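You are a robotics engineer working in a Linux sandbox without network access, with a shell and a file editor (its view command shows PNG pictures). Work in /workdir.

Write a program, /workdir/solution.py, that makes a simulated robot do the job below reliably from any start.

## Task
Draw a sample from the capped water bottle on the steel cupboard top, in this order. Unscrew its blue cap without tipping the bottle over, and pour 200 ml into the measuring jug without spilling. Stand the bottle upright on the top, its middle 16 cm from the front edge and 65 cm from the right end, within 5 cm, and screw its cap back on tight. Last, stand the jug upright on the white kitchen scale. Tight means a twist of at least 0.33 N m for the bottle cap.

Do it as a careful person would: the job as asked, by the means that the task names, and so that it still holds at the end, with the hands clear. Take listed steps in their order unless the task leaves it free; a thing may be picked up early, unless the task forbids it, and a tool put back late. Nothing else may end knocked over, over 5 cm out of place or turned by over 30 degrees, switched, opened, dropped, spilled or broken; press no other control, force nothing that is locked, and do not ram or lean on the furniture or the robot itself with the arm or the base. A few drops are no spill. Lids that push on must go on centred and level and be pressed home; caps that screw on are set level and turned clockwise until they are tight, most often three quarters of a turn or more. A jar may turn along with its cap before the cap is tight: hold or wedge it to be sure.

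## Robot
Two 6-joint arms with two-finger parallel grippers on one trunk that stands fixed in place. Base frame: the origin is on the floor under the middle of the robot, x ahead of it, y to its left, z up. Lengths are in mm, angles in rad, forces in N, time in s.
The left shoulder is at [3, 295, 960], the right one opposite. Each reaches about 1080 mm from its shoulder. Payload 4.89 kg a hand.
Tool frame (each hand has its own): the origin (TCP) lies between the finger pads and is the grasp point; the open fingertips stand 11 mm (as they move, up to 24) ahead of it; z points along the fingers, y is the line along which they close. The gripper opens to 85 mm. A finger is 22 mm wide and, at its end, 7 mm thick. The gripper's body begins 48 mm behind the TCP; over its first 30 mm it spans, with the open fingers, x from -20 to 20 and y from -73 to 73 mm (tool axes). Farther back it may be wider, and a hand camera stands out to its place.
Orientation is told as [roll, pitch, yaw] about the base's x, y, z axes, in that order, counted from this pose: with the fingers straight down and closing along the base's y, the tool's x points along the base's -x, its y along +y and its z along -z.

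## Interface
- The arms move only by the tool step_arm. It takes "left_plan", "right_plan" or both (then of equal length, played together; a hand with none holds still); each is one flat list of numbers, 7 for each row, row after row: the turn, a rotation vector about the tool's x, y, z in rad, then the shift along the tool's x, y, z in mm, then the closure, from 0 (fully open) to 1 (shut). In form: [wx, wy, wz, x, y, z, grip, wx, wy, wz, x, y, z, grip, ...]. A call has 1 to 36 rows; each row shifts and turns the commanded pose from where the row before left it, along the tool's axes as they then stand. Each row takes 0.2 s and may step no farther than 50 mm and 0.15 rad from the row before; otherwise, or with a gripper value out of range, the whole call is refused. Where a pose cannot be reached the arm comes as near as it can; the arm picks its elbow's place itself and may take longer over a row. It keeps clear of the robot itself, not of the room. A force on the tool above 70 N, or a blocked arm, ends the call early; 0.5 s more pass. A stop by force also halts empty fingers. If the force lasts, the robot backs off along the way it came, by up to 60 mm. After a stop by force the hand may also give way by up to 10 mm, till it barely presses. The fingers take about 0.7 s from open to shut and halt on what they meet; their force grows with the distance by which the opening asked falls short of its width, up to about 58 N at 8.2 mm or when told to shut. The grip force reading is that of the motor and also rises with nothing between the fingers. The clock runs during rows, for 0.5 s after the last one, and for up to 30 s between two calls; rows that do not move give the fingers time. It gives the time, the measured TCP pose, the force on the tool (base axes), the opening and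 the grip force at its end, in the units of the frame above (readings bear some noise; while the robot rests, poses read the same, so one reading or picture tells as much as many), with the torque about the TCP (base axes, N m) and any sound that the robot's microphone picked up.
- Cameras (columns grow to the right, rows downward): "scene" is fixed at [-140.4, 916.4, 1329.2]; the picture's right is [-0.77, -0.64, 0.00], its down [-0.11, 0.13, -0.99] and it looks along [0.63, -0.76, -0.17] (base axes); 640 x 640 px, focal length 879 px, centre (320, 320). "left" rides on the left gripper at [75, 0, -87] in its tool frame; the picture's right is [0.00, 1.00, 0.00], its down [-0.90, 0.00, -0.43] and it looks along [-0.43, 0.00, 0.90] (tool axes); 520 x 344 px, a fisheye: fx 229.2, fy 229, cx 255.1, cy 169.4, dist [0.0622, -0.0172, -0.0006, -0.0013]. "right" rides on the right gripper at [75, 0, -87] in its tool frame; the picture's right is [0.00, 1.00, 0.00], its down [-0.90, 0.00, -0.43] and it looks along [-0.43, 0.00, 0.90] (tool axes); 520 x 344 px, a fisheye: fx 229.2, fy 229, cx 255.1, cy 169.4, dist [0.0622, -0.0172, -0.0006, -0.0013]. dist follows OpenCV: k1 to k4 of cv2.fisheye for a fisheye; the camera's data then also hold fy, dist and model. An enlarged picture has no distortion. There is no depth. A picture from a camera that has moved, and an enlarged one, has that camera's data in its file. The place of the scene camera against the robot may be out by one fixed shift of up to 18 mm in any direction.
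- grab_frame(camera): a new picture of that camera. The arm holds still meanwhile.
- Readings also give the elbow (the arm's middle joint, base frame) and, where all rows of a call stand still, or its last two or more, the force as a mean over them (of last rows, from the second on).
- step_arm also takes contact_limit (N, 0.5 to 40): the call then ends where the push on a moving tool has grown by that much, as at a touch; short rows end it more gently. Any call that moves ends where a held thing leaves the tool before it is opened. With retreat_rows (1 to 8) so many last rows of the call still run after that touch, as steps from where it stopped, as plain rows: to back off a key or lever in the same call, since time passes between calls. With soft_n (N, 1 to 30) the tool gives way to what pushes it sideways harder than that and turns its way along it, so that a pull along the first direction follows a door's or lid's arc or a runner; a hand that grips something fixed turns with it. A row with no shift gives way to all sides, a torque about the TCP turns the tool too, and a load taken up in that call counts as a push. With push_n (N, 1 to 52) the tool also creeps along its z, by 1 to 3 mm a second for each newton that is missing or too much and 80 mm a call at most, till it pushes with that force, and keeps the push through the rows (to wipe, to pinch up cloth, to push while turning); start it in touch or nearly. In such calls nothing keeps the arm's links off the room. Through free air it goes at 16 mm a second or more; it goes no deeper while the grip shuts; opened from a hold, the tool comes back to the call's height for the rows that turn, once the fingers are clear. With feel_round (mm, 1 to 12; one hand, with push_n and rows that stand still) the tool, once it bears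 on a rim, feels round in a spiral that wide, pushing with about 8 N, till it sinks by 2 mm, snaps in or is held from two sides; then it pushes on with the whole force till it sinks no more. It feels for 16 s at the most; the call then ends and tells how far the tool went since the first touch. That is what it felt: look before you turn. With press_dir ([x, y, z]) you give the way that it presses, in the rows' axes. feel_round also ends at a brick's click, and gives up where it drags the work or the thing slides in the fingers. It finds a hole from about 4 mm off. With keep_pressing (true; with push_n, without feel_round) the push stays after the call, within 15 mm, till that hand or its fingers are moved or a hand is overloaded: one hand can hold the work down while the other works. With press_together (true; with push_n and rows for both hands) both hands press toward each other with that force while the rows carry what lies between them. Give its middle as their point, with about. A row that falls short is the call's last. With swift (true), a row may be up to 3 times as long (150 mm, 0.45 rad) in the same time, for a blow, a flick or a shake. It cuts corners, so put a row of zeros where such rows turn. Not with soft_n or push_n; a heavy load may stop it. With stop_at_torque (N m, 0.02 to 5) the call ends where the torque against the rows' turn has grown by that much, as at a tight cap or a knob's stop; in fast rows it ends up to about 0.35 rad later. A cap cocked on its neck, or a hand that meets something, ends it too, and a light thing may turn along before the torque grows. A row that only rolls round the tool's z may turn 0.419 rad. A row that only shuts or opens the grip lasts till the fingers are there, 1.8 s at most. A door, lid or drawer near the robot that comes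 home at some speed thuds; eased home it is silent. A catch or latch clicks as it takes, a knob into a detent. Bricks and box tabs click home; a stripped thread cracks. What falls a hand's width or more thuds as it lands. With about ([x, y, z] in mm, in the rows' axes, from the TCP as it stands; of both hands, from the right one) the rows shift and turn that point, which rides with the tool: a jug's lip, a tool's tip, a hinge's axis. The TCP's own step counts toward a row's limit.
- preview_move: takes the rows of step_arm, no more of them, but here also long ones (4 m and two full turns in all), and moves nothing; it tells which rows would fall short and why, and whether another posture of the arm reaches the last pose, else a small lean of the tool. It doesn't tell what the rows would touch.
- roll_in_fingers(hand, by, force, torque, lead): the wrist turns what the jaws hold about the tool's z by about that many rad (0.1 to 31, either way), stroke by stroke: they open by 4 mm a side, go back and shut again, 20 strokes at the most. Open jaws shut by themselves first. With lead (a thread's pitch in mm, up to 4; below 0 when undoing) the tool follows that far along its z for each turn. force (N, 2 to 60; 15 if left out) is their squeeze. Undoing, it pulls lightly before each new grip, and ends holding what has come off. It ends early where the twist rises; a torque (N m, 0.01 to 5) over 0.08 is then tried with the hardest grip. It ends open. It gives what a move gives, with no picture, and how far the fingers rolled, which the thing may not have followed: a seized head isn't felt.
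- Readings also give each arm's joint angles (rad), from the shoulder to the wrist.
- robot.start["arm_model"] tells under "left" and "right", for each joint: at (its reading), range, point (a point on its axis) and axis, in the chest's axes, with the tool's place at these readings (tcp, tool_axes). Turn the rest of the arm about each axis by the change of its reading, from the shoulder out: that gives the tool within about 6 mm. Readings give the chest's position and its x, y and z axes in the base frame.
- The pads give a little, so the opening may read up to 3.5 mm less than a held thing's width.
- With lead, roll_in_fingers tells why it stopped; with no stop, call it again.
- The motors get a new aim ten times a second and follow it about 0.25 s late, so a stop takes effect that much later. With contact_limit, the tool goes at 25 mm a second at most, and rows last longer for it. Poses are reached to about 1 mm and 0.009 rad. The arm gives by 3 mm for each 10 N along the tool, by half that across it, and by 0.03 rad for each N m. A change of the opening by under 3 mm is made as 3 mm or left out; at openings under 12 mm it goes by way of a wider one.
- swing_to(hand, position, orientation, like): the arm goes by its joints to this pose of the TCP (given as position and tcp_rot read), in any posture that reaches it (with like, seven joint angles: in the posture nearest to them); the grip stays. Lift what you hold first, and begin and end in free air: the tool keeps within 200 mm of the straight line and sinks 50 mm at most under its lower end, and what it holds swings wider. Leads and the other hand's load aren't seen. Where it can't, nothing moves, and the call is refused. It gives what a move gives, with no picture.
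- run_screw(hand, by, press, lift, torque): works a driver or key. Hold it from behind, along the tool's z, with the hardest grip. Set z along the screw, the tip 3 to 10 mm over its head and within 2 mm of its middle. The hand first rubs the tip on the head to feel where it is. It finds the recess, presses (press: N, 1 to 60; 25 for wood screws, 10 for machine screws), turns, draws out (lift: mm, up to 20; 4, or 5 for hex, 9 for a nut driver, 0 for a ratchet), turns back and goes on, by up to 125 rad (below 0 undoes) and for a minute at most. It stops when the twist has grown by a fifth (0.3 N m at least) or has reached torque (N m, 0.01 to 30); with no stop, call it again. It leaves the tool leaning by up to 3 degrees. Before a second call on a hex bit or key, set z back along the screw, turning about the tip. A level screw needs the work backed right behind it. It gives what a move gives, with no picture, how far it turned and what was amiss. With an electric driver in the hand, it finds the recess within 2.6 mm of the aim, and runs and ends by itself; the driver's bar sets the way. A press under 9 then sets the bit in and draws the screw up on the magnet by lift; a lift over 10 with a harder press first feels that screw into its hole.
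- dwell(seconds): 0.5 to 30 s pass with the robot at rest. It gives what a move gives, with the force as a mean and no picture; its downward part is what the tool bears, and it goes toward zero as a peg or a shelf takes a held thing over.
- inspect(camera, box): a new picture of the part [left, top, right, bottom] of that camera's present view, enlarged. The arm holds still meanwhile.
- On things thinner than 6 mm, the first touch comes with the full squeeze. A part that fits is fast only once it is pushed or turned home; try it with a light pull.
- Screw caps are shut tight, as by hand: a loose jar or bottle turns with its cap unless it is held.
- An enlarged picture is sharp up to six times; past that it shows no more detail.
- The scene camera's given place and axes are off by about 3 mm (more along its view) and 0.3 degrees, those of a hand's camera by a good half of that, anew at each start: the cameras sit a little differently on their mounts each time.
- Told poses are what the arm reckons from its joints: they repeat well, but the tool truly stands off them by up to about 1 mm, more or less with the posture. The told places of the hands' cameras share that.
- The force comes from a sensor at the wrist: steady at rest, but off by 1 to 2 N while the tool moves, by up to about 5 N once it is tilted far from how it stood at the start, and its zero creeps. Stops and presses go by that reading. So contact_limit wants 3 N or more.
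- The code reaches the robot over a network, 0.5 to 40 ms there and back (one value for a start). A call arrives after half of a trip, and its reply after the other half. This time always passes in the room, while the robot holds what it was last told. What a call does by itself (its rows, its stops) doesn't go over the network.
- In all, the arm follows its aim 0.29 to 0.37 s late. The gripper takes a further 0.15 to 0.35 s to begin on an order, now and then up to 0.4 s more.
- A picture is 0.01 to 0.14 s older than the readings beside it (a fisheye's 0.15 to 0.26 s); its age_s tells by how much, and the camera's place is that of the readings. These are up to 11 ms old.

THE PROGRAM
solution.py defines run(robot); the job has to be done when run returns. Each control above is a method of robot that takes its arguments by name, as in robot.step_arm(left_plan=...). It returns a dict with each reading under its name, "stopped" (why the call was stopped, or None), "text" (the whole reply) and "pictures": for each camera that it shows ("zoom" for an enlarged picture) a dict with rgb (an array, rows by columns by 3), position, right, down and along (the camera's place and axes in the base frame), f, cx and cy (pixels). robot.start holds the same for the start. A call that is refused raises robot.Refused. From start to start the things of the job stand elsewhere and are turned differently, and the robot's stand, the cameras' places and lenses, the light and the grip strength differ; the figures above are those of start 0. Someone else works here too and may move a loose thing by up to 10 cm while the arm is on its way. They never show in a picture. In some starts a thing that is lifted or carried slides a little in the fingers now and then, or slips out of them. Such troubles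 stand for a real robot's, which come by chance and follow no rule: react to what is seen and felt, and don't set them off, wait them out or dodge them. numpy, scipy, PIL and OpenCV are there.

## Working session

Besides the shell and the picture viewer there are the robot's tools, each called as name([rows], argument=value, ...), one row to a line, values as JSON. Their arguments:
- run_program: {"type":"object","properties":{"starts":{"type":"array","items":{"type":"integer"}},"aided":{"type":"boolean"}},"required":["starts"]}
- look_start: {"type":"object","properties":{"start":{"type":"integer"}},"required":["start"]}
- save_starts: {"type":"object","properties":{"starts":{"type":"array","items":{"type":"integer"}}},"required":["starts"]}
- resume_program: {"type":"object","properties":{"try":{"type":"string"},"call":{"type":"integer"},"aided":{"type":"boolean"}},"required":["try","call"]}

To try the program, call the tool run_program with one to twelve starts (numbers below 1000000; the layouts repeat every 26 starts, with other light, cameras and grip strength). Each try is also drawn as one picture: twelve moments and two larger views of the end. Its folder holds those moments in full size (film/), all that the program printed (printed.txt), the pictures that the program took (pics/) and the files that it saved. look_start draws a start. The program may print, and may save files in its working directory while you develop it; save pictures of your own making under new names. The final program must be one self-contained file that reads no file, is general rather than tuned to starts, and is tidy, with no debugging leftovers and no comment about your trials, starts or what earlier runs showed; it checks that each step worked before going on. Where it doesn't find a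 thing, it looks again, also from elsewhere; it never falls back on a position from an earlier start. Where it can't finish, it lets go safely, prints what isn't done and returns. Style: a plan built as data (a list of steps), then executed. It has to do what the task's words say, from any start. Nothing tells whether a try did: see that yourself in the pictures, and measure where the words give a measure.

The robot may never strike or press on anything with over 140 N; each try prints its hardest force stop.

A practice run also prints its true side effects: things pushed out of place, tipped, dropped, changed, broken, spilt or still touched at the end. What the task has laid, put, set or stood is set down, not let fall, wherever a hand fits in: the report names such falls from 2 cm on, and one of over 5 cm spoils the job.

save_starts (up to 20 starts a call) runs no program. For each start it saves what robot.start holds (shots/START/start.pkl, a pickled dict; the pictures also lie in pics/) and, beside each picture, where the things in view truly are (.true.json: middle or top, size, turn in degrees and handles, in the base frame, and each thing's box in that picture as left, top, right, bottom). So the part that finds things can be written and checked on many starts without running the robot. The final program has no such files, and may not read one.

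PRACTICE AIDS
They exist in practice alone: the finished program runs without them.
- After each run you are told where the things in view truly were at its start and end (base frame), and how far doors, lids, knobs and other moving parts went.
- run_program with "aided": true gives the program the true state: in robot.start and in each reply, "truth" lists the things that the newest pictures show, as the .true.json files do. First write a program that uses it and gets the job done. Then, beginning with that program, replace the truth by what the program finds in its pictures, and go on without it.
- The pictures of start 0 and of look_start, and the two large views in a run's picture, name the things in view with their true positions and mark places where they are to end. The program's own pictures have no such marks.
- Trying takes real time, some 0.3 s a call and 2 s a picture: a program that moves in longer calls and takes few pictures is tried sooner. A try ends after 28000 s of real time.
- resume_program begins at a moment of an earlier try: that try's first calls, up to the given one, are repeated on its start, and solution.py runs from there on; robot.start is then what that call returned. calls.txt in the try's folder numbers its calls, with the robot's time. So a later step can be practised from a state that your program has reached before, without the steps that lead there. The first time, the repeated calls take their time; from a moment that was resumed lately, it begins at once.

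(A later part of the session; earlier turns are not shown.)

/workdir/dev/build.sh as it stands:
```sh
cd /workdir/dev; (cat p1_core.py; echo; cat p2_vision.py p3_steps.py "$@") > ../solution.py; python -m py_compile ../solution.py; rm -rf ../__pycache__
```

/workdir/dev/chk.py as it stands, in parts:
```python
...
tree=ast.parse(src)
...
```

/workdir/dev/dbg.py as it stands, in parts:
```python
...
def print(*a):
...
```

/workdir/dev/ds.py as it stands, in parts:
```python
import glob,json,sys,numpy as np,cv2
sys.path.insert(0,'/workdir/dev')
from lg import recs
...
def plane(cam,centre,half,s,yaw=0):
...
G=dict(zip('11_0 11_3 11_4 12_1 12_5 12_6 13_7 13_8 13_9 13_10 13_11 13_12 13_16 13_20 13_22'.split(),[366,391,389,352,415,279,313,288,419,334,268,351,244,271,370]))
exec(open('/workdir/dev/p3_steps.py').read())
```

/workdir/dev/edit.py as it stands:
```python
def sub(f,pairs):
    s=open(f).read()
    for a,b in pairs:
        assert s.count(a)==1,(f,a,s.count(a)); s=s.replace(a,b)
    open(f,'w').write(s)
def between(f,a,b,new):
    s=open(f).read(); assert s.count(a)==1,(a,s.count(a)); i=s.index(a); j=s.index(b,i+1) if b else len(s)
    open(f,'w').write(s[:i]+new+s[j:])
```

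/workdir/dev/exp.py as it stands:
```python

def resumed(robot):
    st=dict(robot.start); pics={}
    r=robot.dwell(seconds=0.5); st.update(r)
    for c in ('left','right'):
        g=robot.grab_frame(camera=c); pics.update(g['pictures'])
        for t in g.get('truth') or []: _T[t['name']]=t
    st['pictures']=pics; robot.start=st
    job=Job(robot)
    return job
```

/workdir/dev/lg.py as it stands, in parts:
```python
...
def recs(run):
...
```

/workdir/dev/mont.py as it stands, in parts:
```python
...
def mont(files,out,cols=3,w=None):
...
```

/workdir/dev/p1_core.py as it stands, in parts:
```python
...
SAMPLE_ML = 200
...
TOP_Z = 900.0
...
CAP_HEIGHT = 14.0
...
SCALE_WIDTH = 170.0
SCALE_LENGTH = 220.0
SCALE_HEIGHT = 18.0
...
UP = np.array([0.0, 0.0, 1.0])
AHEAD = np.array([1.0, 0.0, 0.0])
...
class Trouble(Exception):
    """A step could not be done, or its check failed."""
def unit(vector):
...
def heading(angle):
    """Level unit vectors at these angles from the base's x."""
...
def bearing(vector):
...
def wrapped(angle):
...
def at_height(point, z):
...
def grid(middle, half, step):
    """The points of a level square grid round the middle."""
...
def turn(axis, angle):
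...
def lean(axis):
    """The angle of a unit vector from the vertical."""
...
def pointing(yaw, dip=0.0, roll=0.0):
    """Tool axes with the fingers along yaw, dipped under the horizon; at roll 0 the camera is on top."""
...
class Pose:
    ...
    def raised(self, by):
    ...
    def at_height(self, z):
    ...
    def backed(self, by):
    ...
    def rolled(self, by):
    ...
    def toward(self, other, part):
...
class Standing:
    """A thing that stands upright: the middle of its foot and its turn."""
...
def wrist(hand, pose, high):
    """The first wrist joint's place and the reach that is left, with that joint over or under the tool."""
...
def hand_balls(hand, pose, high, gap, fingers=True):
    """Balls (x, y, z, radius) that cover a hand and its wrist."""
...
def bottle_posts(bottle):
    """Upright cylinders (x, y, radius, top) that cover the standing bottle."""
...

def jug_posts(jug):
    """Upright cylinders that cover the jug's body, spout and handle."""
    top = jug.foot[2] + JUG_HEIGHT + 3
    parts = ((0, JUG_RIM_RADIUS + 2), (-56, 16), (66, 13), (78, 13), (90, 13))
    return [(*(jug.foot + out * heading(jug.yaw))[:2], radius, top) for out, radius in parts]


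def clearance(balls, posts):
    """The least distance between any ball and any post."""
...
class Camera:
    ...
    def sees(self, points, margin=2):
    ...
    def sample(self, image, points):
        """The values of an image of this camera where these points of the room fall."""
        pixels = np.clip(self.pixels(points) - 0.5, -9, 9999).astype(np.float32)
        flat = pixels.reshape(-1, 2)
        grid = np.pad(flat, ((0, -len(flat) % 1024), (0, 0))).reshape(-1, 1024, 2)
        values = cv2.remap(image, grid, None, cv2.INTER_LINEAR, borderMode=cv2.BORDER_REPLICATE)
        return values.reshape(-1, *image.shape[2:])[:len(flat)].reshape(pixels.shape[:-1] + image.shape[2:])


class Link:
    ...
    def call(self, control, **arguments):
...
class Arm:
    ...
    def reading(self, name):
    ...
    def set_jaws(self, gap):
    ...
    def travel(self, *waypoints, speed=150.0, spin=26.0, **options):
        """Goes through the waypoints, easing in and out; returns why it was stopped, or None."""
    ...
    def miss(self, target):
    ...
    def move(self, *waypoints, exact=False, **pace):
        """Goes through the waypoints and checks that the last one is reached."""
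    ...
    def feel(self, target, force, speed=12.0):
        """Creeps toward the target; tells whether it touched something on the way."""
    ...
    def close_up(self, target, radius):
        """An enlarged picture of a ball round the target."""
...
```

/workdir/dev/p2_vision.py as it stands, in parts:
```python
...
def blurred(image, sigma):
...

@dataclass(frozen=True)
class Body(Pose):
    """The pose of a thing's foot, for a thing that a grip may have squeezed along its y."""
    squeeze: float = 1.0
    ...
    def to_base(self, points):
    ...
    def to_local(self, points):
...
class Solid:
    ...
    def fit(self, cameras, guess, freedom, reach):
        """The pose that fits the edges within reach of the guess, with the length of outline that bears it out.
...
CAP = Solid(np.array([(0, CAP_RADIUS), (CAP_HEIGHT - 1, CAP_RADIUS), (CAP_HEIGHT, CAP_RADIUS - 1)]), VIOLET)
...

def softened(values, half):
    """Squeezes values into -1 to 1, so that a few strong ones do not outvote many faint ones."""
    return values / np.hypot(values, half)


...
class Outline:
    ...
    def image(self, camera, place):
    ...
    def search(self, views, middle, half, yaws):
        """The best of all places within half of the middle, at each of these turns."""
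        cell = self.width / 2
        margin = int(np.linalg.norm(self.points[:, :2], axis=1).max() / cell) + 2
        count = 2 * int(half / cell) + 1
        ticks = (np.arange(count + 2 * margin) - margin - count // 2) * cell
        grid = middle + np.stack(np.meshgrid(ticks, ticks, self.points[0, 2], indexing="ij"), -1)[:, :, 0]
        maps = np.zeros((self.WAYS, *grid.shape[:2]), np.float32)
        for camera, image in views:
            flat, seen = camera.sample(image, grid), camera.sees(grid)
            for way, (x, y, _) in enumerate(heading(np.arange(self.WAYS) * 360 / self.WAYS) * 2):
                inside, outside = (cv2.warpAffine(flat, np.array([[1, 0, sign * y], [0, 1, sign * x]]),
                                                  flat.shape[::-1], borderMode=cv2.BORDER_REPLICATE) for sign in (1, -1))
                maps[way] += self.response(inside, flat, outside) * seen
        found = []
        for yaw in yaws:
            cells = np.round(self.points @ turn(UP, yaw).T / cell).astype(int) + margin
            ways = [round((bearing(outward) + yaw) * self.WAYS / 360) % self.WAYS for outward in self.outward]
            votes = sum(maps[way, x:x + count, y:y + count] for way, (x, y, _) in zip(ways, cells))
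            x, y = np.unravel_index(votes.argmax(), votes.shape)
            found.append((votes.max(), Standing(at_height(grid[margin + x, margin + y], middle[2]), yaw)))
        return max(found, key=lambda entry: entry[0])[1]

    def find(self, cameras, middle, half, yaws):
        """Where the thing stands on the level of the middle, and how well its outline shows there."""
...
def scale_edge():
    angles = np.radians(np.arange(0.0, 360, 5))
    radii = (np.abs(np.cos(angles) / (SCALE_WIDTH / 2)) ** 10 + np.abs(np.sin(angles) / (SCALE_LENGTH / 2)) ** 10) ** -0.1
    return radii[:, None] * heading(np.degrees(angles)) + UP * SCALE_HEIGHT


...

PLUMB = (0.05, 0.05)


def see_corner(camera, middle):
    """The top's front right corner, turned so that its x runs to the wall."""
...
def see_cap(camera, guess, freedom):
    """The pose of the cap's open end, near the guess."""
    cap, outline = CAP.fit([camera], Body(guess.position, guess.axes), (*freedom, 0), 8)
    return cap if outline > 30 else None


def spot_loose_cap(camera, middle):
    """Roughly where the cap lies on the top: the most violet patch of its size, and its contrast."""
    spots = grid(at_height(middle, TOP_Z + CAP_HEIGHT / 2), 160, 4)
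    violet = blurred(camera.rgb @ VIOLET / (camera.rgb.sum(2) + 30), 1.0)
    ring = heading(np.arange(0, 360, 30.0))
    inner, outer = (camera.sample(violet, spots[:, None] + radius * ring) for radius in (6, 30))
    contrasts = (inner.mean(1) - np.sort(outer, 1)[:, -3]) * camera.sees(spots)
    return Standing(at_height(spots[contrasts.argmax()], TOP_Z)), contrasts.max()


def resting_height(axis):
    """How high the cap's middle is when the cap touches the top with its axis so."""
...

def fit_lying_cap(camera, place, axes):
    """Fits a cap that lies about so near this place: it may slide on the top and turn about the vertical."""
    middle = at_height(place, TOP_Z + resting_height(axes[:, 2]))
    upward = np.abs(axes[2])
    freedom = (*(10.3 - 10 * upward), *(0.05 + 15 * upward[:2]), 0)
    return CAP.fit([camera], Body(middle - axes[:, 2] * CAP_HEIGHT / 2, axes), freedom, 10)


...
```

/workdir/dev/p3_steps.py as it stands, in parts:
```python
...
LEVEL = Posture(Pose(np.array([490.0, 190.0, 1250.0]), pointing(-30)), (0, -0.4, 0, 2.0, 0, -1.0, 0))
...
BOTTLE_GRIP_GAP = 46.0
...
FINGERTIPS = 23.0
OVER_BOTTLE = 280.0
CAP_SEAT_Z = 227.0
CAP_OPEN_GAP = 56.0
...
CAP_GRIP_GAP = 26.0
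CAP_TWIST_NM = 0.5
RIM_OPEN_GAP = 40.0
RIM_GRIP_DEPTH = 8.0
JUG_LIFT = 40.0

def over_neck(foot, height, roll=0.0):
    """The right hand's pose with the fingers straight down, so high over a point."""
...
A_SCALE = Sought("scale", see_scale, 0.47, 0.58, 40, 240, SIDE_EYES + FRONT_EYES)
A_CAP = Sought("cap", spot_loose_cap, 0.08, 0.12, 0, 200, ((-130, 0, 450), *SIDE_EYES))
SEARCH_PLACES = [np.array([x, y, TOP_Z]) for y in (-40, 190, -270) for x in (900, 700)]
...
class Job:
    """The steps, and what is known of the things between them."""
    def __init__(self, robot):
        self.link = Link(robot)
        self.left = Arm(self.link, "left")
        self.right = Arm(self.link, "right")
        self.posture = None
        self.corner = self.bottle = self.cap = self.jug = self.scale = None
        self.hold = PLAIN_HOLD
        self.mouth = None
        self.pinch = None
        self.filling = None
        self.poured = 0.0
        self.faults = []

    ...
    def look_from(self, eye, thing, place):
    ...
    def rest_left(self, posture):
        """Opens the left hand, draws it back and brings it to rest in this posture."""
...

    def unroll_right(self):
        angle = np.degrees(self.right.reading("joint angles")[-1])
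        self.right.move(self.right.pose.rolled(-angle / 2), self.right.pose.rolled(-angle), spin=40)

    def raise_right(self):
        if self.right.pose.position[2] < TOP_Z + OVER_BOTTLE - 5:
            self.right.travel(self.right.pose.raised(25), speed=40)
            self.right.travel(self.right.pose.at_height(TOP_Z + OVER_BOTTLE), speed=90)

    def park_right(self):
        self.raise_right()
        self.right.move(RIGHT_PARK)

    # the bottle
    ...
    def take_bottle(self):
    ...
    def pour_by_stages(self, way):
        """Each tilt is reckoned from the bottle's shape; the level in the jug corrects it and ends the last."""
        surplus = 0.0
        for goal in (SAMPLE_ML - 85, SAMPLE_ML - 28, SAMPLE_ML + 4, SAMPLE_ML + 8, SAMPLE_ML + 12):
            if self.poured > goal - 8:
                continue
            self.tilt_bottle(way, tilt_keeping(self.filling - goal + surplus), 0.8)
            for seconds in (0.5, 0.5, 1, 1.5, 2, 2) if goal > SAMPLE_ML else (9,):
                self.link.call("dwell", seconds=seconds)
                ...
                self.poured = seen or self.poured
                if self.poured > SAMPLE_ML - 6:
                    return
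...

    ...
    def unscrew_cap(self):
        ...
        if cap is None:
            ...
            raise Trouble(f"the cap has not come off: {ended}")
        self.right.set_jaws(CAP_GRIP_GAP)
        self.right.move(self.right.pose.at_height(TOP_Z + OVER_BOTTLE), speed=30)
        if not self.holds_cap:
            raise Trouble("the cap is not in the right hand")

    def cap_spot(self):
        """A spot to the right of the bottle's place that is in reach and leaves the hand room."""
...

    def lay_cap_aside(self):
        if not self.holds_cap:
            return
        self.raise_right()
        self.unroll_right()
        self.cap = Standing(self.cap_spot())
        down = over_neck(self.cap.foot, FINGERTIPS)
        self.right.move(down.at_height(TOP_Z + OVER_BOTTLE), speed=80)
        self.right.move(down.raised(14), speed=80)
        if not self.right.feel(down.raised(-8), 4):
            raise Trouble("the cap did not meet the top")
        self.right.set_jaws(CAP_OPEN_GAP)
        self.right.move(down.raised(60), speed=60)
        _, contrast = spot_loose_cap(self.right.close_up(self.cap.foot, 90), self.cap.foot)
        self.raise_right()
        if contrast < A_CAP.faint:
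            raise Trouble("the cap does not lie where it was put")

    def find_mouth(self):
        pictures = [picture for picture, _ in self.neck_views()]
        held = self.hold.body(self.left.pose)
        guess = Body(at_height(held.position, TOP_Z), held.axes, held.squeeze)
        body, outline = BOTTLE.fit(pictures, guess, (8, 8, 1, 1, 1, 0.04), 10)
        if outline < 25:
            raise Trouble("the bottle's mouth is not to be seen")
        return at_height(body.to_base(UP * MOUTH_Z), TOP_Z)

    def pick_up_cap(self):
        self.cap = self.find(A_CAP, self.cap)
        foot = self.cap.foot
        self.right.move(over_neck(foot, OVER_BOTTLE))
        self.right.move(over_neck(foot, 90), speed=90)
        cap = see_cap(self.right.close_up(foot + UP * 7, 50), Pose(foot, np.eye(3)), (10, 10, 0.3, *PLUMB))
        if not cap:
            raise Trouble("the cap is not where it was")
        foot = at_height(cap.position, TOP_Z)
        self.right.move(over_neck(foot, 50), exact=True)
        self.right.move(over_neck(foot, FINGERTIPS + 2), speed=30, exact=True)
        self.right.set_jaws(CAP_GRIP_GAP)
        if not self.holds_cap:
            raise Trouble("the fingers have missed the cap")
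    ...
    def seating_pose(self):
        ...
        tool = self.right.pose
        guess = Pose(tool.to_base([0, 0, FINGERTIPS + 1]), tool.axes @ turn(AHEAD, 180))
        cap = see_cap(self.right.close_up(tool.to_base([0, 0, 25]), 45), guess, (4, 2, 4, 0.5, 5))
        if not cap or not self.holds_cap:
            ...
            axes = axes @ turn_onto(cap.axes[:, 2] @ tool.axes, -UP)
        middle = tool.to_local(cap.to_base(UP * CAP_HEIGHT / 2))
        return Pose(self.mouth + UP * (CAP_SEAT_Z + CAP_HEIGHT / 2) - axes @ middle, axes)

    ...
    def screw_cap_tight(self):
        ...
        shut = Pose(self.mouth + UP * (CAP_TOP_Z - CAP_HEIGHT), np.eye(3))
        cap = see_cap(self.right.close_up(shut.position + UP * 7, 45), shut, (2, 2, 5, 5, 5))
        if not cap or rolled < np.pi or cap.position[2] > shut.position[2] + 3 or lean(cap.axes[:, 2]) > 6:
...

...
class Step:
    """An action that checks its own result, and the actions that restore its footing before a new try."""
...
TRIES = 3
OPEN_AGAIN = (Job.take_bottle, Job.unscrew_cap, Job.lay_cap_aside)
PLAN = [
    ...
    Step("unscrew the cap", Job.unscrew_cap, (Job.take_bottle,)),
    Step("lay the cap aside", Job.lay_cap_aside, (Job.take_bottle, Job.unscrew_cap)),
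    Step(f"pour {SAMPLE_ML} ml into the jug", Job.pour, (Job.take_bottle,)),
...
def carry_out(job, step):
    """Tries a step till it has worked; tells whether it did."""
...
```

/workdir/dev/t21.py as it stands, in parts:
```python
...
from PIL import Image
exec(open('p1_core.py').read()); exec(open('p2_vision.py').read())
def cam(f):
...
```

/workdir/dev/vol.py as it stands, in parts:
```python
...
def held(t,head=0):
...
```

```bash
cd /workdir/dev; cat > /tmp/e.py <<'EOF'
import sys; sys.path.insert(0,'/workdir/dev')
from edit import *
between('p2_vision.py',"def fit_lying_cap",None,'''def see_cap_lying_so(camera, place, axes):
    """The cap that lies about so near this place, and the length of outline that shows."""
    middle = at_height(place, TOP_Z + resting_height(axes[:, 2]))
    upward = np.abs(axes[2])
    freedom = (*(10.3 - 10 * upward), *(0.05 + 15 * upward[:2]), 0)
    return CAP.fit([camera], Body(middle - axes @ CAP_MIDDLE, axes), freedom, 10)


def end_looks_hollow(camera, cap, height):
    """Tells whether the cap's end at this height shows a bright rim round a darker inside."""
    rings = np.arange(10.5, 14.6, 0.5)[:, None, None] * heading(np.arange(0, 360, 10.0)) + UP * height
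    shades = np.log(camera.sample(blurred(camera.rgb[..., 2], 1.5), cap.to_base(rings)) + 10)
    return np.median(shades[-4:].max(0) - shades[:-3].min(0)) > 0.16


def see_lying_cap(cameras, place):
    """The pose of the loose cap, which may lie flat or on its edge and either way round; or None."""
    attitudes = [np.eye(3)] + [pointing(yaw) for yaw in range(0, 180, 30)]
    fits = max(([see_cap_lying_so(camera, place, axes) for camera in cameras] for axes in attitudes),
               key=lambda fits: sum(outline for _, outline in fits))
    views = [(unit(camera.pose.position - cap.position) @ cap.axes[:, 2], camera, cap)
             for camera, (cap, outline) in zip(cameras, fits) if outline > CAP_OUTLINE]
    if not views:
        return None
    facing, camera, cap = max(views, key=lambda view: abs(view[0]))
    if end_looks_hollow(camera, cap, CAP_HEIGHT * (facing > 0)) == (facing > 0):
        return Pose(cap.to_base(UP * CAP_HEIGHT), cap.axes @ turn(AHEAD, 180))
    return cap
''')
sub('p2_vision.py',[("return cap if outline > 30 else None","return cap if outline > CAP_OUTLINE else None"),
("PLUMB = (0.05, 0.05)\n","PLUMB = (0.05, 0.05)\nCAP_MIDDLE = UP * CAP_HEIGHT / 2\nCAP_OUTLINE = 30\n"),
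("at_height(middle, TOP_Z + CAP_HEIGHT / 2), 160, 4)","at_height(middle, TOP_Z) + CAP_MIDDLE, 160, 4)"),
("""                inside, outside = (cv2.warpAffine(flat, np.array([[1, 0, sign * y], [0, 1, sign * x]]),
                                                  flat.shape[::-1], borderMode=cv2.BORDER_REPLICATE) for sign in (1, -1))
                maps[way] += self.response(inside, flat, outside) * seen
""","""                maps[way] += self.response(slid(flat, x, y), flat, slid(flat, -x, -y)) * seen
"""),
("def softened(values, half):",'''def slid(image, rows, columns):
    shift = np.array([[1, 0, columns], [0, 1, rows]])
    return cv2.warpAffine(image, shift, image.shape[::-1], borderMode=cv2.BORDER_REPLICATE)


def softened(values, half):'''),
("""    angles = np.radians(np.arange(0.0, 360, 5))
    radii = (np.abs(np.cos(angles) / (SCALE_WIDTH / 2)) ** 10 + np.abs(np.sin(angles) / (SCALE_LENGTH / 2)) ** 10) ** -0.1
    return radii[:, None] * heading(np.degrees(angles)) + UP * SCALE_HEIGHT
""","""    ways = heading(np.arange(0.0, 360, 5))
    sizes = np.linalg.norm(ways[:, :2] / [SCALE_WIDTH / 2, SCALE_LENGTH / 2], ord=10, axis=1)
    return ways / sizes[:, None] + UP * SCALE_HEIGHT
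"""),
("""        grid = middle + np.stack(np.meshgrid(ticks, ticks, self.points[0, 2], indexing="ij"), -1)[:, :, 0]
        maps = np.zeros((self.WAYS, *grid.shape[:2]), np.float32)""","""        plane = middle + np.stack(np.meshgrid(ticks, ticks, self.points[0, 2], indexing="ij"), -1)[:, :, 0]
        maps = np.zeros((self.WAYS, *plane.shape[:2]), np.float32)"""),
("camera.sample(image, grid), camera.sees(grid)","camera.sample(image, plane), camera.sees(plane)"),
("at_height(grid[margin + x","at_height(plane[margin + x"),
])
sub('p1_core.py',[("""        grid = np.pad(flat, ((0, -len(flat) % 1024), (0, 0))).reshape(-1, 1024, 2)
        values = cv2.remap(image, grid, None""","""        block = np.pad(flat, ((0, -len(flat) % 1024), (0, 0))).reshape(-1, 1024, 2)
        values = cv2.remap(image, block, None"""),
('''def jug_posts(jug):''','''def ball_posts(balls):
    return [(x, y, radius, z + radius) for x, y, z, radius in balls]


def jug_posts(jug):''')])
sub('p3_steps.py',[
("if self.poured > SAMPLE_ML - 6:","if self.poured > SAMPLE_ML - 8:"),
('spot_loose_cap, 0.08, 0.12,','spot_loose_cap, 0.11, 0.16,'),
('''@dataclass(frozen=True)
class Hold:
''','''def cap_hover(pose):
    """The pose at carrying height from which the right hand goes down to this one."""
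    return pose.backed(120).at_height(TOP_Z + OVER_BOTTLE - 10)


def cap_grasp(cap, yaw, dip):
    """The grip across the lying cap that keeps the fingertips just off the top."""
    axes = pointing(yaw, dip, 180)
    return Pose(cap.to_base(CAP_MIDDLE) - axes @ [11 * np.cos(np.radians(dip)), 0, 18.5], axes)


def best_cap_grasp(cap, posts):
    """The yaw and the dip at which the right hand best gets at the lying cap."""
    plain_yaw = bearing(over_neck(cap.position, 0).axes[:, 0]) + 180
    tilt = lean(cap.axes[:, 2])
    if abs(tilt - 90) < 45:
        yaws = [bearing(way * cap.axes[:, 2]) for way in (-1, 1)]
    else:
        yaws = plain_yaw + np.arange(-120, 121, 20)
    merits = {}
    for yaw, dip in itertools.product(yaws, (90, 70, 50)):
        grasp, roll = cap_grasp(cap, yaw, dip), abs(wrapped(yaw - plain_yaw))
        slack = min(wrist("right", pose, False)[1] for pose in (grasp, cap_hover(grasp)))
        room = min(clearance(hand_balls("right", grasp.backed(back), False, CAP_OPEN_GAP), posts) for back in (0, 120))
        if slack > 0 and room > 4 and roll < MOST_ROLL:
            merits[yaw, dip] = min(room, 12) - 0.05 * roll - 0.4 * abs(dip - (50 if tilt > 135 else 90))
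    if not merits:
        raise Trouble("the cap lies where the hand cannot get at it")
    return max(merits, key=merits.get)


def cap_release(held, spot):
    """The pose that lays the held cap on the spot so that it settles as nearly upright as can be."""
    def tilt(axes):
        return lean(axes @ held.axes[:, 2])

    def turns_left(axes):
        return (0 if tilt(axes) < 55 else 1 if abs(tilt(axes) - 90) < 10 else 2), tilt(axes)
    choices = [over_neck(spot, 0, roll).axes @ turn([0, 1, 0], dip - 90)
               for roll, dip in ((0, 90), (0, 70), (0, 50), (MOST_ROLL, 140))]
    axes = min(choices, key=turns_left)
    return Pose(spot + UP * resting_height(axes @ held.axes[:, 2]) - axes @ held.to_base(CAP_MIDDLE), axes)


@dataclass(frozen=True)
class Hold:
'''),
("CAP_TWIST_NM = 0.5\n","CAP_TWIST_NM = 0.5\nMOST_ROLL = 165.0\nCAP_HELD_PLAINLY = Pose(UP * (FINGERTIPS + 1), turn(AHEAD, 180))\n"),
("        self.mouth = None\n","        self.cap_hold = CAP_HELD_PLAINLY\n        self.mouth = None\n"),
("        self.right.set_jaws(CAP_GRIP_GAP)\n        self.right.move(self.right.pose.at_height(TOP_Z + OVER_BOTTLE), speed=30)\n",
 "        self.right.set_jaws(CAP_GRIP_GAP)\n        self.cap_hold = CAP_HELD_PLAINLY\n        self.right.move(self.right.pose.at_height(TOP_Z + OVER_BOTTLE), speed=30)\n"),
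("""        guess = Pose(tool.to_base([0, 0, FINGERTIPS + 1]), tool.axes @ turn(AHEAD, 180))
""","""        guess = Pose(tool.to_base(CAP_HELD_PLAINLY.position), tool.axes @ CAP_HELD_PLAINLY.axes)
"""),
("""        middle = tool.to_local(cap.to_base(UP * CAP_HEIGHT / 2))
        return Pose(self.mouth + UP * (CAP_SEAT_Z + CAP_HEIGHT / 2) - axes @ middle, axes)""",
"""        return Pose(self.mouth + UP * CAP_SEAT_Z + CAP_MIDDLE - axes @ tool.to_local(cap.to_base(CAP_MIDDLE)), axes)"""),
("close_up(shut.position + UP * 7, 45)","close_up(shut.position + CAP_MIDDLE, 45)"),
("OPEN_AGAIN = (Job.take_bottle, Job.unscrew_cap, Job.lay_cap_aside)","OPEN_AGAIN = (Job.take_bottle, Job.unscrew_cap, Job.retrieve_cap)"),
('Job.lay_cap_aside, (Job.take_bottle, Job.unscrew_cap)),','Job.lay_cap_aside, OPEN_AGAIN),'),
])
between('p3_steps.py',"    def lay_cap_aside","    def find_mouth",'''    def lay_cap_aside(self):
        if not self.holds_cap:
            return
        self.raise_right()
        self.unroll_right()
        self.cap = Standing(self.cap_spot())
        down = cap_release(self.cap_hold, self.cap.foot)
        self.right.move(over_neck(self.cap.foot, OVER_BOTTLE - 10), speed=80)
        self.right.move(cap_hover(down), down.backed(120), down.raised(14), speed=80)
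        if not self.right.feel(down.raised(-8), 4):
            raise Trouble("the cap did not meet the top")
        self.right.set_jaws(CAP_OPEN_GAP)
        self.right.move(down.raised(14), down.backed(60), speed=60)
        _, contrast = spot_loose_cap(self.right.close_up(self.cap.foot, 90), self.cap.foot)
        self.raise_right()
        self.unroll_right()
        if contrast < A_CAP.faint:
            raise Trouble("the cap does not lie where it was put")

    def grip_loose_cap(self):
        self.right.set_jaws(CAP_OPEN_GAP)
        self.cap = self.find(A_CAP, self.cap)
        pictures = [self.look_from(eye, replace(A_CAP, radius=30), self.cap.foot) for eye in A_CAP.eyes[1::-1]]
        cap = see_lying_cap(pictures, self.cap.foot)
        if not cap:
            raise Trouble("it is not to be seen how the cap lies")
        left_hand = ball_posts(hand_balls("left", self.left.pose, True, self.left.gap))
        way = best_cap_grasp(cap, bottle_posts(self.bottle) + jug_posts(self.jug) + left_hand)
        grasp = cap_grasp(cap, *way)
        self.right.move(cap_hover(grasp))
        self.right.move(grasp.backed(120), grasp.backed(65), speed=90)
        middle = cap.to_base(CAP_MIDDLE)
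        cap, outline = see_cap_lying_so(self.right.close_up(middle, 50), middle, cap.axes)
        if outline < CAP_OUTLINE:
            raise Trouble("the cap is not where it was")
        grasp = cap_grasp(cap, *way)
        self.right.move(grasp.backed(25), exact=True)
        if self.right.feel(grasp, 6, speed=20) and self.right.miss(grasp)[0] > 4:
            raise Trouble("the fingers have met something on their way to the cap")
        self.right.set_jaws(CAP_GRIP_GAP)
        if not self.holds_cap:
            raise Trouble("the fingers have missed the cap")
        self.cap_hold = Pose(grasp.to_local(cap.position), grasp.axes.T @ cap.axes)
        self.raise_right()

    def pick_up_cap(self):
        """Takes the loose cap from straight above; one that lies wrong is first turned and laid down again."""
        for _ in range(5):
            self.grip_loose_cap()
            if lean(-self.cap_hold.axes[:, 2]) < 5:
                return self.unroll_right()
            self.lay_cap_aside()
        raise Trouble("the cap does not come to lie upright")

    def retrieve_cap(self):
        """Brings the cap back to its spot from wherever it is, with the left hand out of the way."""
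        if not self.holds_cap:
            self.park_right()
            self.rest_left(LEVEL)
            self.pick_up_cap()
        self.lay_cap_aside()
        self.take_bottle()

''')
between('p3_steps.py',"    def unroll_right","    def park_right",'''    def unroll_right(self):
        angle = np.degrees(self.right.reading("joint angles")[-1])
        if abs(angle) > 20:
            self.right.move(self.right.pose.rolled(-angle / 2), self.right.pose.rolled(-angle), spin=40)

    def raise_right(self):
        """Lifts the right hand over the height of the bottle, and stands it straight if it is turned round."""
        pose = self.right.pose
        if pose.position[2] < TOP_Z + OVER_BOTTLE - 15:
            self.right.travel(pose.raised(25), speed=40)
            self.right.travel(pose.backed(120), cap_hover(pose), speed=90)

''')
EOF
python /tmp/e.py; grep -n "raise_right\|unroll_right" p3_steps.py
```

```text
293:    def unroll_right(self):
298:    def raise_right(self):
306:        self.raise_right()
503:        self.raise_right()
569:        self.raise_right()
570:        self.unroll_right()
580:        self.raise_right()
581:        self.unroll_right()
609:        self.raise_right()
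616:                return self.unroll_right()
652:        self.raise_right()
685:        self.unroll_right()
702:        self.raise_right()
775:        self.raise_right()
776:        self.unroll_right()
```

```bash
cd /workdir/dev; cat > /tmp/e.py <<'EOF'
import sys; sys.path.insert(0,'/workdir/dev')
from edit import *
between('p3_steps.py',"    def raise_right","    def park_right",'''    def raise_right(self):
        if self.right.pose.position[2] < TOP_Z + OVER_BOTTLE - 5:
            self.right.travel(self.right.pose.raised(25), speed=40)
            self.right.travel(self.right.pose.at_height(TOP_Z + OVER_BOTTLE), speed=90)

    def lower_right(self, pose):
        """Comes down to the pose from carrying height, having turned the way that the wrist allows."""
        hover = pose.at_height(TOP_Z + OVER_BOTTLE)
        half_turned = Pose(hover.position, over_neck(pose.position, 0).toward(pose, 0.5).axes)
        self.right.move(half_turned, hover, speed=90)
        self.right.move(pose, speed=80)

''')
between('p3_steps.py',"def cap_hover","def cap_grasp",'')
sub('p3_steps.py',[
("""        slack = min(wrist("right", pose, False)[1] for pose in (grasp, cap_hover(grasp)))
        room = min(clearance(hand_balls("right", grasp.backed(back), False, CAP_OPEN_GAP), posts) for back in (0, 120))
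""","""        poses = (grasp, grasp.backed(CAP_LOOK_BACK), grasp.backed(CAP_LOOK_BACK).at_height(TOP_Z + OVER_BOTTLE))
        slack = min(wrist("right", pose, False)[1] for pose in poses)
        room = min(clearance(hand_balls("right", pose, False, CAP_OPEN_GAP), posts) for pose in poses)
"""),
("MOST_ROLL = 165.0\n","CAP_LOOK_BACK = 65.0\nMOST_ROLL = 165.0\n"),
("""        self.right.move(over_neck(self.cap.foot, OVER_BOTTLE - 10), speed=80)
        self.right.move(cap_hover(down), down.backed(120), down.raised(14), speed=80)
""","""        self.lower_right(down.raised(14))
"""),
("""        grasp = cap_grasp(cap, *way)
        self.right.move(cap_hover(grasp))
        self.right.move(grasp.backed(120), grasp.backed(65), speed=90)
""","""        self.lower_right(cap_grasp(cap, *way).backed(CAP_LOOK_BACK))
"""),
("""                return self.unroll_right()
""","""                self.unroll_right()
                return
"""),
])
EOF
python /tmp/e.py
cat > x5.py <<'EOF'

def run(robot):
    import os
    job=resumed(robot)
    job.posture=LEVEL; job.left.closure=1-BOTTLE_GRIP_GAP/85
    job.corner=Standing(np.array([540,-850,900.])); job.jug=Standing(np.array([932,-9,900.]),-38); job.scale=Standing(np.array([664,148,900.]))
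    job.bottle=Standing(np.array([740,-145,900.])); job.cap=Standing(np.array([783,-308,900.])); job.filling=464
    job.right.mount_error=np.array(MOUNT)
    def truth(tag):
        r=job.link.call('grab_frame',camera='right'); print(tag,r and job.link.readings['time_s'],[(t['centre'],t['tilt']) for t in r['truth'] if t['name']=='bottle cap'])
    for place,h,dip,roll in DROPS:
        job.pick_up_cap()
        p=over_neck(np.array([*place,900.]),h,roll); p=Pose(p.position,p.axes@turn([0,1,0],dip-90))
        job.lower_right(p); job.right.set_jaws(70); job.link.call('dwell',seconds=3); job.raise_right(); job.unroll_right(); truth('dropped')
        print('done',carry_out(job,Step('x',lambda j:(j.retrieve_cap()),OPEN_AGAIN))); job.park_right(); truth('after')
EOF
grep find_cap_on_neck ../runs/027_start15/dbg.txt; grep "find ('jug" ../runs/027_start15/dbg.txt | head -1
cat > /tmp/x.py <<'EOF'
DROPS=[((780,-290),160,90,0),((760,-290),40,150,160),((870,-250),60,50,20)]
EOF
grep -o "\[[-0-9., ]*\])$" <(grep find_cap_on_neck ../runs/027_start15/dbg.txt) | sed 's/)$//; s/^/MOUNT=/' >> /tmp/x.py; cat /tmp/x.py
sh build.sh log.py dbg.py exp.py x5.py /tmp/x.py; python chk.py | tail -3
```

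```text
    find_cap_on_neck (array([ 740.40547982, -147.03157412, 1123.        ]), [-0.7, 1.1, 1.5])
    find ('jug', [932.3, -9.1, 900.0])
DROPS=[((780,-290),160,90,0),((760,-290),40,150,160),((870,-250),60,50,20)]
MOUNT=[-0.7, 1.1, 1.5]
undefined []
unused []
long [1664, 1665, 1666, 1688, 1692, 1693, 1699, 1731, 1735, 1739]
```

resume_program(try="runs/027_start15", call=50, aided=true)

```text
start 15: the program ran to its end; ended at 512 s after 216 calls; force stops 0; side effects: none; picture: runs/031_start15/film.png
truly, at the start (base frame, mm): capped water bottle middle [741.0, -145.0, 1017.0], turned 72.0 degrees; measuring jug middle [943.0, -21.0, 972.0], turned -38.0 degrees; packing cupboard top top [842.0, -150.0, 900.0], turned -90.0 degrees; kitchen scale pan top [665.0, 144.0, 918.0], turned -180.0 degrees
truly, at the end (base frame, mm): capped water bottle middle [738.0, -148.0, 1017.0], turned 77.0 degrees; measuring jug middle [943.0, -21.0, 972.0], turned -38.0 degrees; packing cupboard top top [842.0, -150.0, 900.0], turned -90.0 degrees; kitchen scale pan top [665.0, 144.0, 918.0], turned -180.0 degrees; kitchen scale tare button middle [610.0, 248.0, 919.0], slid to -0.0 (shut 0.0, open 2.0); kitchen scale middle [665.0, 162.0, 909.0], turned -180.0 degrees
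truly, parts that move: kitchen scale tare button slides from 0 (shut) to 2 (open) mm: -0 at the start, -0 to -0 on the way, -0 at the end
dropped 153.8 [([768.0, -294.0, 907.0], 0)]
done True
after 217.1 [([779.0, -311.0, 907.0], 0)]
dropped 258.3 [([754.0, -299.0, 907.0], 180)]
done True
after 321.2 [([780.0, -311.0, 907.0], 180)]
dropped 354.7 [([895.0, -262.0, 907.0], 180)]
Trouble while trying to x: the right hand did not get to its aim: 82 mm short.
Trouble while trying to x: the right hand did not get to its aim: 83 mm short.
Trouble while trying to x: the right hand did not get to its aim: 82 mm short.
done False
after 511.5 []
```

```bash
cd /workdir/dev; grep -v "BOTTLE\|'CAP'" ../runs/031_start15/dbg.txt | cut -c1-150; python - <<'EOF'
import lg
d,R=lg.recs('31_15')
P=[]
for i,r in enumerate(R,1):
    if r['files'] and any('grip_loose' in s for s in r['stack']): print(i,[s for s in r['stack'] if 'grip_loose' in s],r['files'][0][-12:])
    if any('reach' in e for e in r['extra']): print(i,r['stack'][-7:-3],r['right_position'],r['right_joint angles'],r['extra'][0][:200])
EOF
```

```text
    find ('cap', [783.0, -312.0, 900.0])
dropped 153.8 [([768.0, -294.0, 907.0], 0)]
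== x 153.8 call 17
    find ('cap', [767.0, -292.0, 900.0])
    feel ('right', True, [779.7, -310.9, 925.6])
    find ('bottle', [737.6, -144.5, 900.0])
    measure_hold ([0.3, 1.7, 2.7], [0.4, 0.5], 47.3, 27.6)
done True
after 217.1 [([779.0, -311.0, 907.0], 0)]
    find ('cap', [776.0, -310.0, 900.0])
dropped 258.3 [([754.0, -299.0, 907.0], 180)]
== x 258.3 call 73
    find ('cap', [764.0, -298.0, 900.0])
    feel ('right', True, [780.0, -310.2, 924.8])
    find ('bottle', [738.0, -145.2, 900.0])
    measure_hold ([1.7, 1.7, 1.1], [0.0, 0.5], 47.3, 24.4)
done True
after 321.2 [([780.0, -311.0, 907.0], 180)]
    find ('cap', [788.0, -306.0, 900.0])
dropped 354.7 [([895.0, -262.0, 907.0], 180)]
== x 354.7 call 130
    find ('cap', [904.0, -254.0, 900.0])
Trouble while trying to x: the right hand did not get to its aim: 82 mm short.
    find ('bottle', [737.5, -145.4, 900.0])
    measure_hold ([1.2, 1.8, 1.9], [0.5, 0.3], 47.3, 28.2)
    find_cap_on_neck (None, [-0.7, 1.1, 1.5])
    find ('cap', [904.0, -258.0, 900.0])
Trouble while trying to x: the right hand did not get to its aim: 83 mm short.
    find ('bottle', [737.1, -146.0, 900.0])
    measure_hold ([0.4, 1.7, 2.2], [0.2, -0.1], 47.6, 23.8)
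    find_cap_on_neck (None, [-0.7, 1.1, 1.5])
    find ('cap', [904.0, -254.0, 900.0])
Trouble while trying to x: the right hand did not get to its aim: 82 mm short.
done False
after 511.5 []
140 ['<lambda>:1740', 'retrieve_cap:1427', 'pick_up_cap:1443', 'move:405'] [835.3, -259.5, 1238.5] [0.033, 0.871, 0.0, 0.079, 1.105, 1.567, -0.026] right hand out of reach, approached as far as the arm can: row 3 (row 3: joint 3 at its end (1 is at the shoulder); short by 42.0 mm and 0.07 rad)
141 ['<lambda>:1740', 'retrieve_cap:1427', 'pick_up_cap:1443', 'move:410'] [837.3, -259.3, 1236.1] [0.033, 0.867, 0.0, 0.093, 1.117, 1.566, -0.026] right hand out of reach, approached as far as the arm can: row 1 (row 1: joint 3 at its end (1 is at the shoulder); short by 11.0 mm and 0.017 rad)
142 ['<lambda>:1740', 'retrieve_cap:1427', 'pick_up_cap:1443', 'move:410'] [838.2, -259.0, 1233.5] [0.033, 0.894, 0.0, 0.045, 1.091, 1.566, -0.026] right hand out of reach, approached as far as the arm can: row 1 (row 1: joint 3 at its end (1 is at the shoulder); short by 20.0 mm and 0.035 rad)
143 ['<lambda>:1740', 'retrieve_cap:1427', 'pick_up_cap:1443', 'move:410'] [839.4, -259.0, 1230.8] [0.033, 0.904, 0.0, 0.033, 1.086, 1.566, -0.026] right hand out of reach, approached as far as the arm can: row 1 (row 1: joint 3 at its end (1 is at the shoulder); short by 20.0 mm and 0.035 rad)
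173 ['carry_out:1637', 'retrieve_cap:1427', 'pick_up_cap:1443', 'move:405'] [836.0, -261.2, 1239.9] [0.03, 0.897, 0.0, 0.021, 1.075, 1.562, -0.028] right hand out of reach, approached as far as the arm can: row 3 (row 3: joint 3 at its end (1 is at the shoulder); short by 42.0 mm and 0.07 rad)
174 ['carry_out:1637', 'retrieve_cap:1427', 'pick_up_cap:1443', 'move:410'] [837.7, -261.1, 1236.6] [0.03, 0.899, 0.0, 0.028, 1.082, 1.562, -0.028] right hand out of reach, approached as far as the arm can: row 1 (row 1: joint 3 at its end (1 is at the shoulder); short by 11.0 mm and 0.017 rad)
175 ['carry_out:1637', 'retrieve_cap:1427', 'pick_up_cap:1443', 'move:410'] [838.7, -261.3, 1234.5] [0.03, 0.899, 0.0, 0.035, 1.086, 1.562, -0.028] right hand out of reach, approached as far as the arm can: row 1 (row 1: joint 3 at its end (1 is at the shoulder); short by 20.0 mm and 0.035 rad)
176 ['carry_out:1637', 'retrieve_cap:1427', 'pick_up_cap:1443', 'move:410'] [840.0, -261.0, 1232.0] [0.03, 0.885, 0.0, 0.066, 1.105, 1.564, -0.021] right hand out of reach, approached as far as the arm can: row 1 (row 1: joint 3 at its end (1 is at the shoulder); short by 20.0 mm and 0.035 rad)
206 ['carry_out:1637', 'retrieve_cap:1427', 'pick_up_cap:1443', 'move:405'] [836.0, -261.7, 1238.8] [0.03, 0.895, 0.0, 0.024, 1.075, 1.564, -0.033] right hand out of reach, approached as far as the arm can: row 3 (row 3: joint 3 at its end (1 is at the shoulder); short by 42.0 mm and 0.07 rad)
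207 ['carry_out:1637', 'retrieve_cap:1427', 'pick_up_cap:1443', 'move:410'] [837.8, -261.6, 1235.9] [0.03, 0.901, 0.0, 0.023, 1.079, 1.564, -0.031] right hand out of reach, approached as far as the arm can: row 1 (row 1: joint 3 at its end (1 is at the shoulder); short by 11.0 mm and 0.017 rad)
208 ['carry_out:1637', 'retrieve_cap:1427', 'pick_up_cap:1443', 'move:410'] [838.8, -261.8, 1233.9] [0.03, 0.901, 0.0, 0.031, 1.084, 1.566, -0.023] right hand out of reach, approached as far as the arm can: row 1 (row 1: joint 3 at its end (1 is at the shoulder); short by 20.0 mm and 0.035 rad)
209 ['carry_out:1637', 'retrieve_cap:1427', 'pick_up_cap:1443', 'move:410'] [840.2, -261.8, 1230.5] [0.03, 0.883, 0.0, 0.075, 1.108, 1.566, -0.023] right hand out of reach, approached as far as the arm can: row 1 (row 1: joint 3 at its end (1 is at the shoulder); short by 20.0 mm and 0.035 rad)
```

```bash
cd /workdir/dev; cat > /tmp/e.py <<'EOF'
import sys; sys.path.insert(0,'/workdir/dev')
from edit import *
between('p3_steps.py',"    def pick_up_cap(self):\n        self.cap = self.find","    def seating_pose",'')
EOF
python /tmp/e.py; cat >> chk.py <<'EOF'
for c in [n for n in tree.body if isinstance(n,ast.ClassDef)]:
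    N=[n.name for n in c.body if isinstance(n,ast.FunctionDef)]
    if len(N)!=len(set(N)): print('DUPLICATE',c.name,[n for n in N if N.count(n)>1])
EOF
sh build.sh log.py dbg.py exp.py x5.py /tmp/x.py; python chk.py | tail -3
```

```text
undefined []
unused []
long [1648, 1649, 1650, 1672, 1676, 1677, 1683, 1715, 1719, 1723]
```

resume_program(try="runs/027_start15", call=50, aided=true)

```text
start 15: the program ran to its end; ended at 1152 s after 564 calls; force stops 0; side effects: none; picture: runs/032_start15/film.png
truly, at the start (base frame, mm): capped water bottle middle [741.0, -145.0, 1017.0], turned 72.0 degrees; measuring jug middle [943.0, -21.0, 972.0], turned -38.0 degrees; packing cupboard top top [842.0, -150.0, 900.0], turned -90.0 degrees; kitchen scale pan top [665.0, 144.0, 918.0], turned -180.0 degrees
truly, at the end (base frame, mm): capped water bottle middle [735.0, -151.0, 1017.0], turned 78.0 degrees; measuring jug middle [943.0, -21.0, 972.0], turned -38.0 degrees; packing cupboard top top [842.0, -150.0, 900.0], turned -90.0 degrees; kitchen scale pan top [665.0, 144.0, 918.0], turned -180.0 degrees; kitchen scale tare button middle [610.0, 248.0, 919.0], slid to -0.0 (shut 0.0, open 2.0); kitchen scale middle [665.0, 162.0, 909.0], turned -180.0 degrees
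truly, parts that move: kitchen scale tare button slides from 0 (shut) to 2 (open) mm: -0 at the start, -0 to -0 on the way, -0 at the end
dropped 161.2 [([721.0, -333.0, 907.0], 180)]
Trouble while trying to x: the cap is not where it was.
done True
after 469.6 [([781.0, -310.0, 907.0], 0)]
dropped 519.1 [([754.0, -292.0, 907.0], 180)]
Trouble while trying to x: the cap is not where it was.
Trouble while trying to x: the cap is not where it was.
done True
after 904.6 [([781.0, -310.0, 907.0], 0)]
dropped 944.7 [([922.0, -268.0, 907.0], 0)]
Trouble while trying to x: the fingers have met something on their way to the cap.
Trouble while trying to x: the fingers have met something on their way to the cap.
Trouble while trying to x: the fingers have met something on their way to the cap.
done False
after 1152.0 []
```

```bash
cd /workdir/dev; grep -v "BOTTLE" ../runs/032_start15/dbg.txt | awk '/CAP/{n++; last=$0; next} {if(n>0 && n!=14) print last; n=0; print}' | cut -c1-150 | head -90; python - <<'EOF'
import lg
from mont import mont
d,R=lg.recs('32_15')
P=[]
for i,r in enumerate(R,1):
    if r['files'] and any('grip_loose' in s for s in r['stack']) and not any('look_from' in s for s in r['stack']): P+=r['files']
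    if any('reach' in e for e in r['extra']): print(i,r['stack'][-7:-3],r['right_position'],r['right_joint angles'],r['extra'][0][:200])
mont(P,'/tmp/a.png',6,220)
EOF
```

```text
    find ('cap', [783.0, -304.0, 900.0])
    fit ('CAP', [783.6, -308.6, 899.9], 0.0, 61)
    feel ('right', False, [783.7, -308.7, 925.3])
dropped 161.2 [([721.0, -333.0, 907.0], 180)]
== x 161.2 call 22
    find ('cap', [727.0, -340.0, 900.0])
    fit ('CAP', [721.1, -332.9, 914.0], 180.0, 16)
Trouble while trying to x: the cap is not where it was.
    find ('bottle', [738.4, -144.2, 900.0])
    measure_hold ([0.9, 1.9, 2.8], [0.5, 0.0], 47.3, 28.0)
    fit ('CAP', [740.1, -142.4, 1122.2], 0.0, 6)
    find_cap_on_neck (None, [-0.7, 1.1, 1.5])
    find ('cap', [731.0, -332.0, 900.0])
    fit ('CAP', [720.3, -332.8, 914.0], 180.0, 48)
    feel ('right', False, [713.5, -332.1, 926.1])
    feel ('right', True, [761.8, -314.8, 923.8])
    find ('cap', [776.0, -298.0, 900.0])
    fit ('CAP', [769.2, -301.2, 915.4], 90.0, 57)
    feel ('right', False, [775.7, -299.1, 933.3])
    feel ('right', True, [768.6, -310.1, 928.6])
    find ('cap', [780.0, -306.0, 900.0])
    fit ('CAP', [778.9, -310.2, 899.9], 0.0, 61)
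    feel ('right', False, [779.0, -309.9, 925.2])
    feel ('right', True, [780.4, -309.8, 925.3])
    find ('bottle', [738.0, -145.9, 900.0])
    measure_hold ([2.0, 1.7, 1.7], [-0.4, 0.6], 47.6, 25.3)
    find ('cap', [780.0, -306.0, 900.0])
    fit ('CAP', [780.0, -309.7, 899.9], 0.0, 62)
    feel ('right', False, [779.8, -309.8, 925.5])
    feel ('right', True, [779.9, -310.1, 925.6])
    find ('bottle', [737.2, -145.8, 900.0])
    measure_hold ([1.9, 2.0, 0.8], [0.1, 0.6], 47.3, 27.7)
done True
after 469.6 [([781.0, -310.0, 907.0], 0)]
    find ('cap', [780.0, -306.0, 900.0])
    fit ('CAP', [780.2, -310.5, 899.9], 0.0, 57)
    feel ('right', False, [780.1, -310.5, 925.7])
dropped 519.1 [([754.0, -292.0, 907.0], 180)]
== x 519.1 call 218
    find ('cap', [764.0, -290.0, 900.0])
    fit ('CAP', [754.1, -292.4, 914.0], 180.0, 21)
Trouble while trying to x: the cap is not where it was.
    find ('bottle', [736.5, -145.4, 900.0])
    measure_hold ([2.2, 1.6, 1.1], [0.4, 0.5], 47.3, 29.1)
    fit ('CAP', [733.9, -151.8, 1123.3], 0.0, 11)
    find_cap_on_neck (None, [-0.7, 1.1, 1.5])
    find ('cap', [764.0, -290.0, 900.0])
    fit ('CAP', [754.8, -292.1, 914.0], 180.0, 18)
Trouble while trying to x: the cap is not where it was.
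    find ('bottle', [735.7, -146.2, 900.0])
    measure_hold ([0.6, 2.1, 1.8], [0.6, 0.0], 47.6, 24.4)
    fit ('CAP', [733.4, -153.4, 1124.1], 0.0, 11)
    find_cap_on_neck (None, [-0.7, 1.1, 1.5])
    find ('cap', [764.0, -290.0, 900.0])
    fit ('CAP', [753.5, -292.3, 914.0], 180.0, 49)
    feel ('right', False, [747.2, -292.4, 925.7])
    feel ('right', True, [762.0, -314.4, 923.8])
    find ('cap', [780.0, -318.0, 900.0])
    fit ('CAP', [774.9, -323.3, 915.4], 90.0, 59)
    feel ('right', False, [781.8, -322.0, 933.5])
    feel ('right', True, [768.5, -309.7, 929.3])
    find ('cap', [772.0, -302.0, 900.0])
    fit ('CAP', [771.3, -305.2, 899.9], 0.0, 62)
    feel ('right', False, [771.4, -304.9, 925.6])
    feel ('right', True, [779.9, -309.9, 925.7])
    find ('bottle', [734.1, -147.4, 900.0])
    measure_hold ([0.8, 2.1, 1.5], [0.2, 0.7], 47.3, 27.1)
    find ('cap', [784.0, -306.0, 900.0])
    fit ('CAP', [780.1, -309.9, 899.9], 0.0, 54)
    feel ('right', False, [779.9, -310.0, 925.2])
    feel ('right', True, [779.7, -309.4, 925.3])
    find ('bottle', [734.1, -148.4, 900.0])
    measure_hold ([1.6, 2.0, 0.2], [0.4, 0.4], 47.6, 24.5)
done True
after 904.6 [([781.0, -310.0, 907.0], 0)]
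    find ('cap', [784.0, -306.0, 900.0])
    fit ('CAP', [779.9, -309.7, 899.9], 0.0, 63)
    feel ('right', False, [780.0, -309.5, 925.1])
dropped 944.7 [([922.0, -268.0, 907.0], 0)]
== x 944.7 call 449
    find ('cap', [924.0, -270.0, 900.0])
    fit ('CAP', [921.4, -267.1, 900.0], 0.0, 69)
    feel ('right', True, [917.2, -267.0, 950.6])
Trouble while trying to x: the fingers have met something on their way to the cap.
    find ('bottle', [735.0, -148.3, 900.0])
    measure_hold ([1.3, 2.0, 0.4], [0.6, 0.8], 47.6, 29.9)
    fit ('CAP', [730.2, -148.9, 1122.0], 0.0, 4)
    find_cap_on_neck (None, [-0.7, 1.1, 1.5])
    find ('cap', [932.0, -266.0, 900.0])
    fit ('CAP', [921.1, -267.2, 900.0], 0.0, 68)
464 ['pick_up_cap:1415', 'grip_loose_cap:1397', 'lower_right:1106', 'move:405'] [880.1, -269.2, 1197.1] [0.021, 0.958, 0.0, 0.044, 1.197, 1.571, 0.003] right hand out of reach, approached as far as the arm can: row 6 (row 6: joint 3 at its end (1 is at the shoulder); short by 16.0 mm and 0.017 rad)
508 ['pick_up_cap:1415', 'grip_loose_cap:1397', 'lower_right:1106', 'move:405'] [881.1, -268.2, 1194.3] [0.021, 0.941, 0.0, 0.087, 1.223, 1.569, 0.003] right hand out of reach, approached as far as the arm can: row 7 (row 7: joint 3 at its end (1 is at the shoulder); short by 21.0 mm and 0.017 rad)
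550 ['pick_up_cap:1415', 'grip_loose_cap:1397', 'lower_right:1106', 'move:405'] [880.6, -267.8, 1194.0] [0.023, 0.974, 0.0, 0.019, 1.183, 1.573, 0.005] right hand out of reach, approached as far as the arm can: row 7 (row 7: joint 3 at its end (1 is at the shoulder); short by 21.0 mm and 0.017 rad)
```

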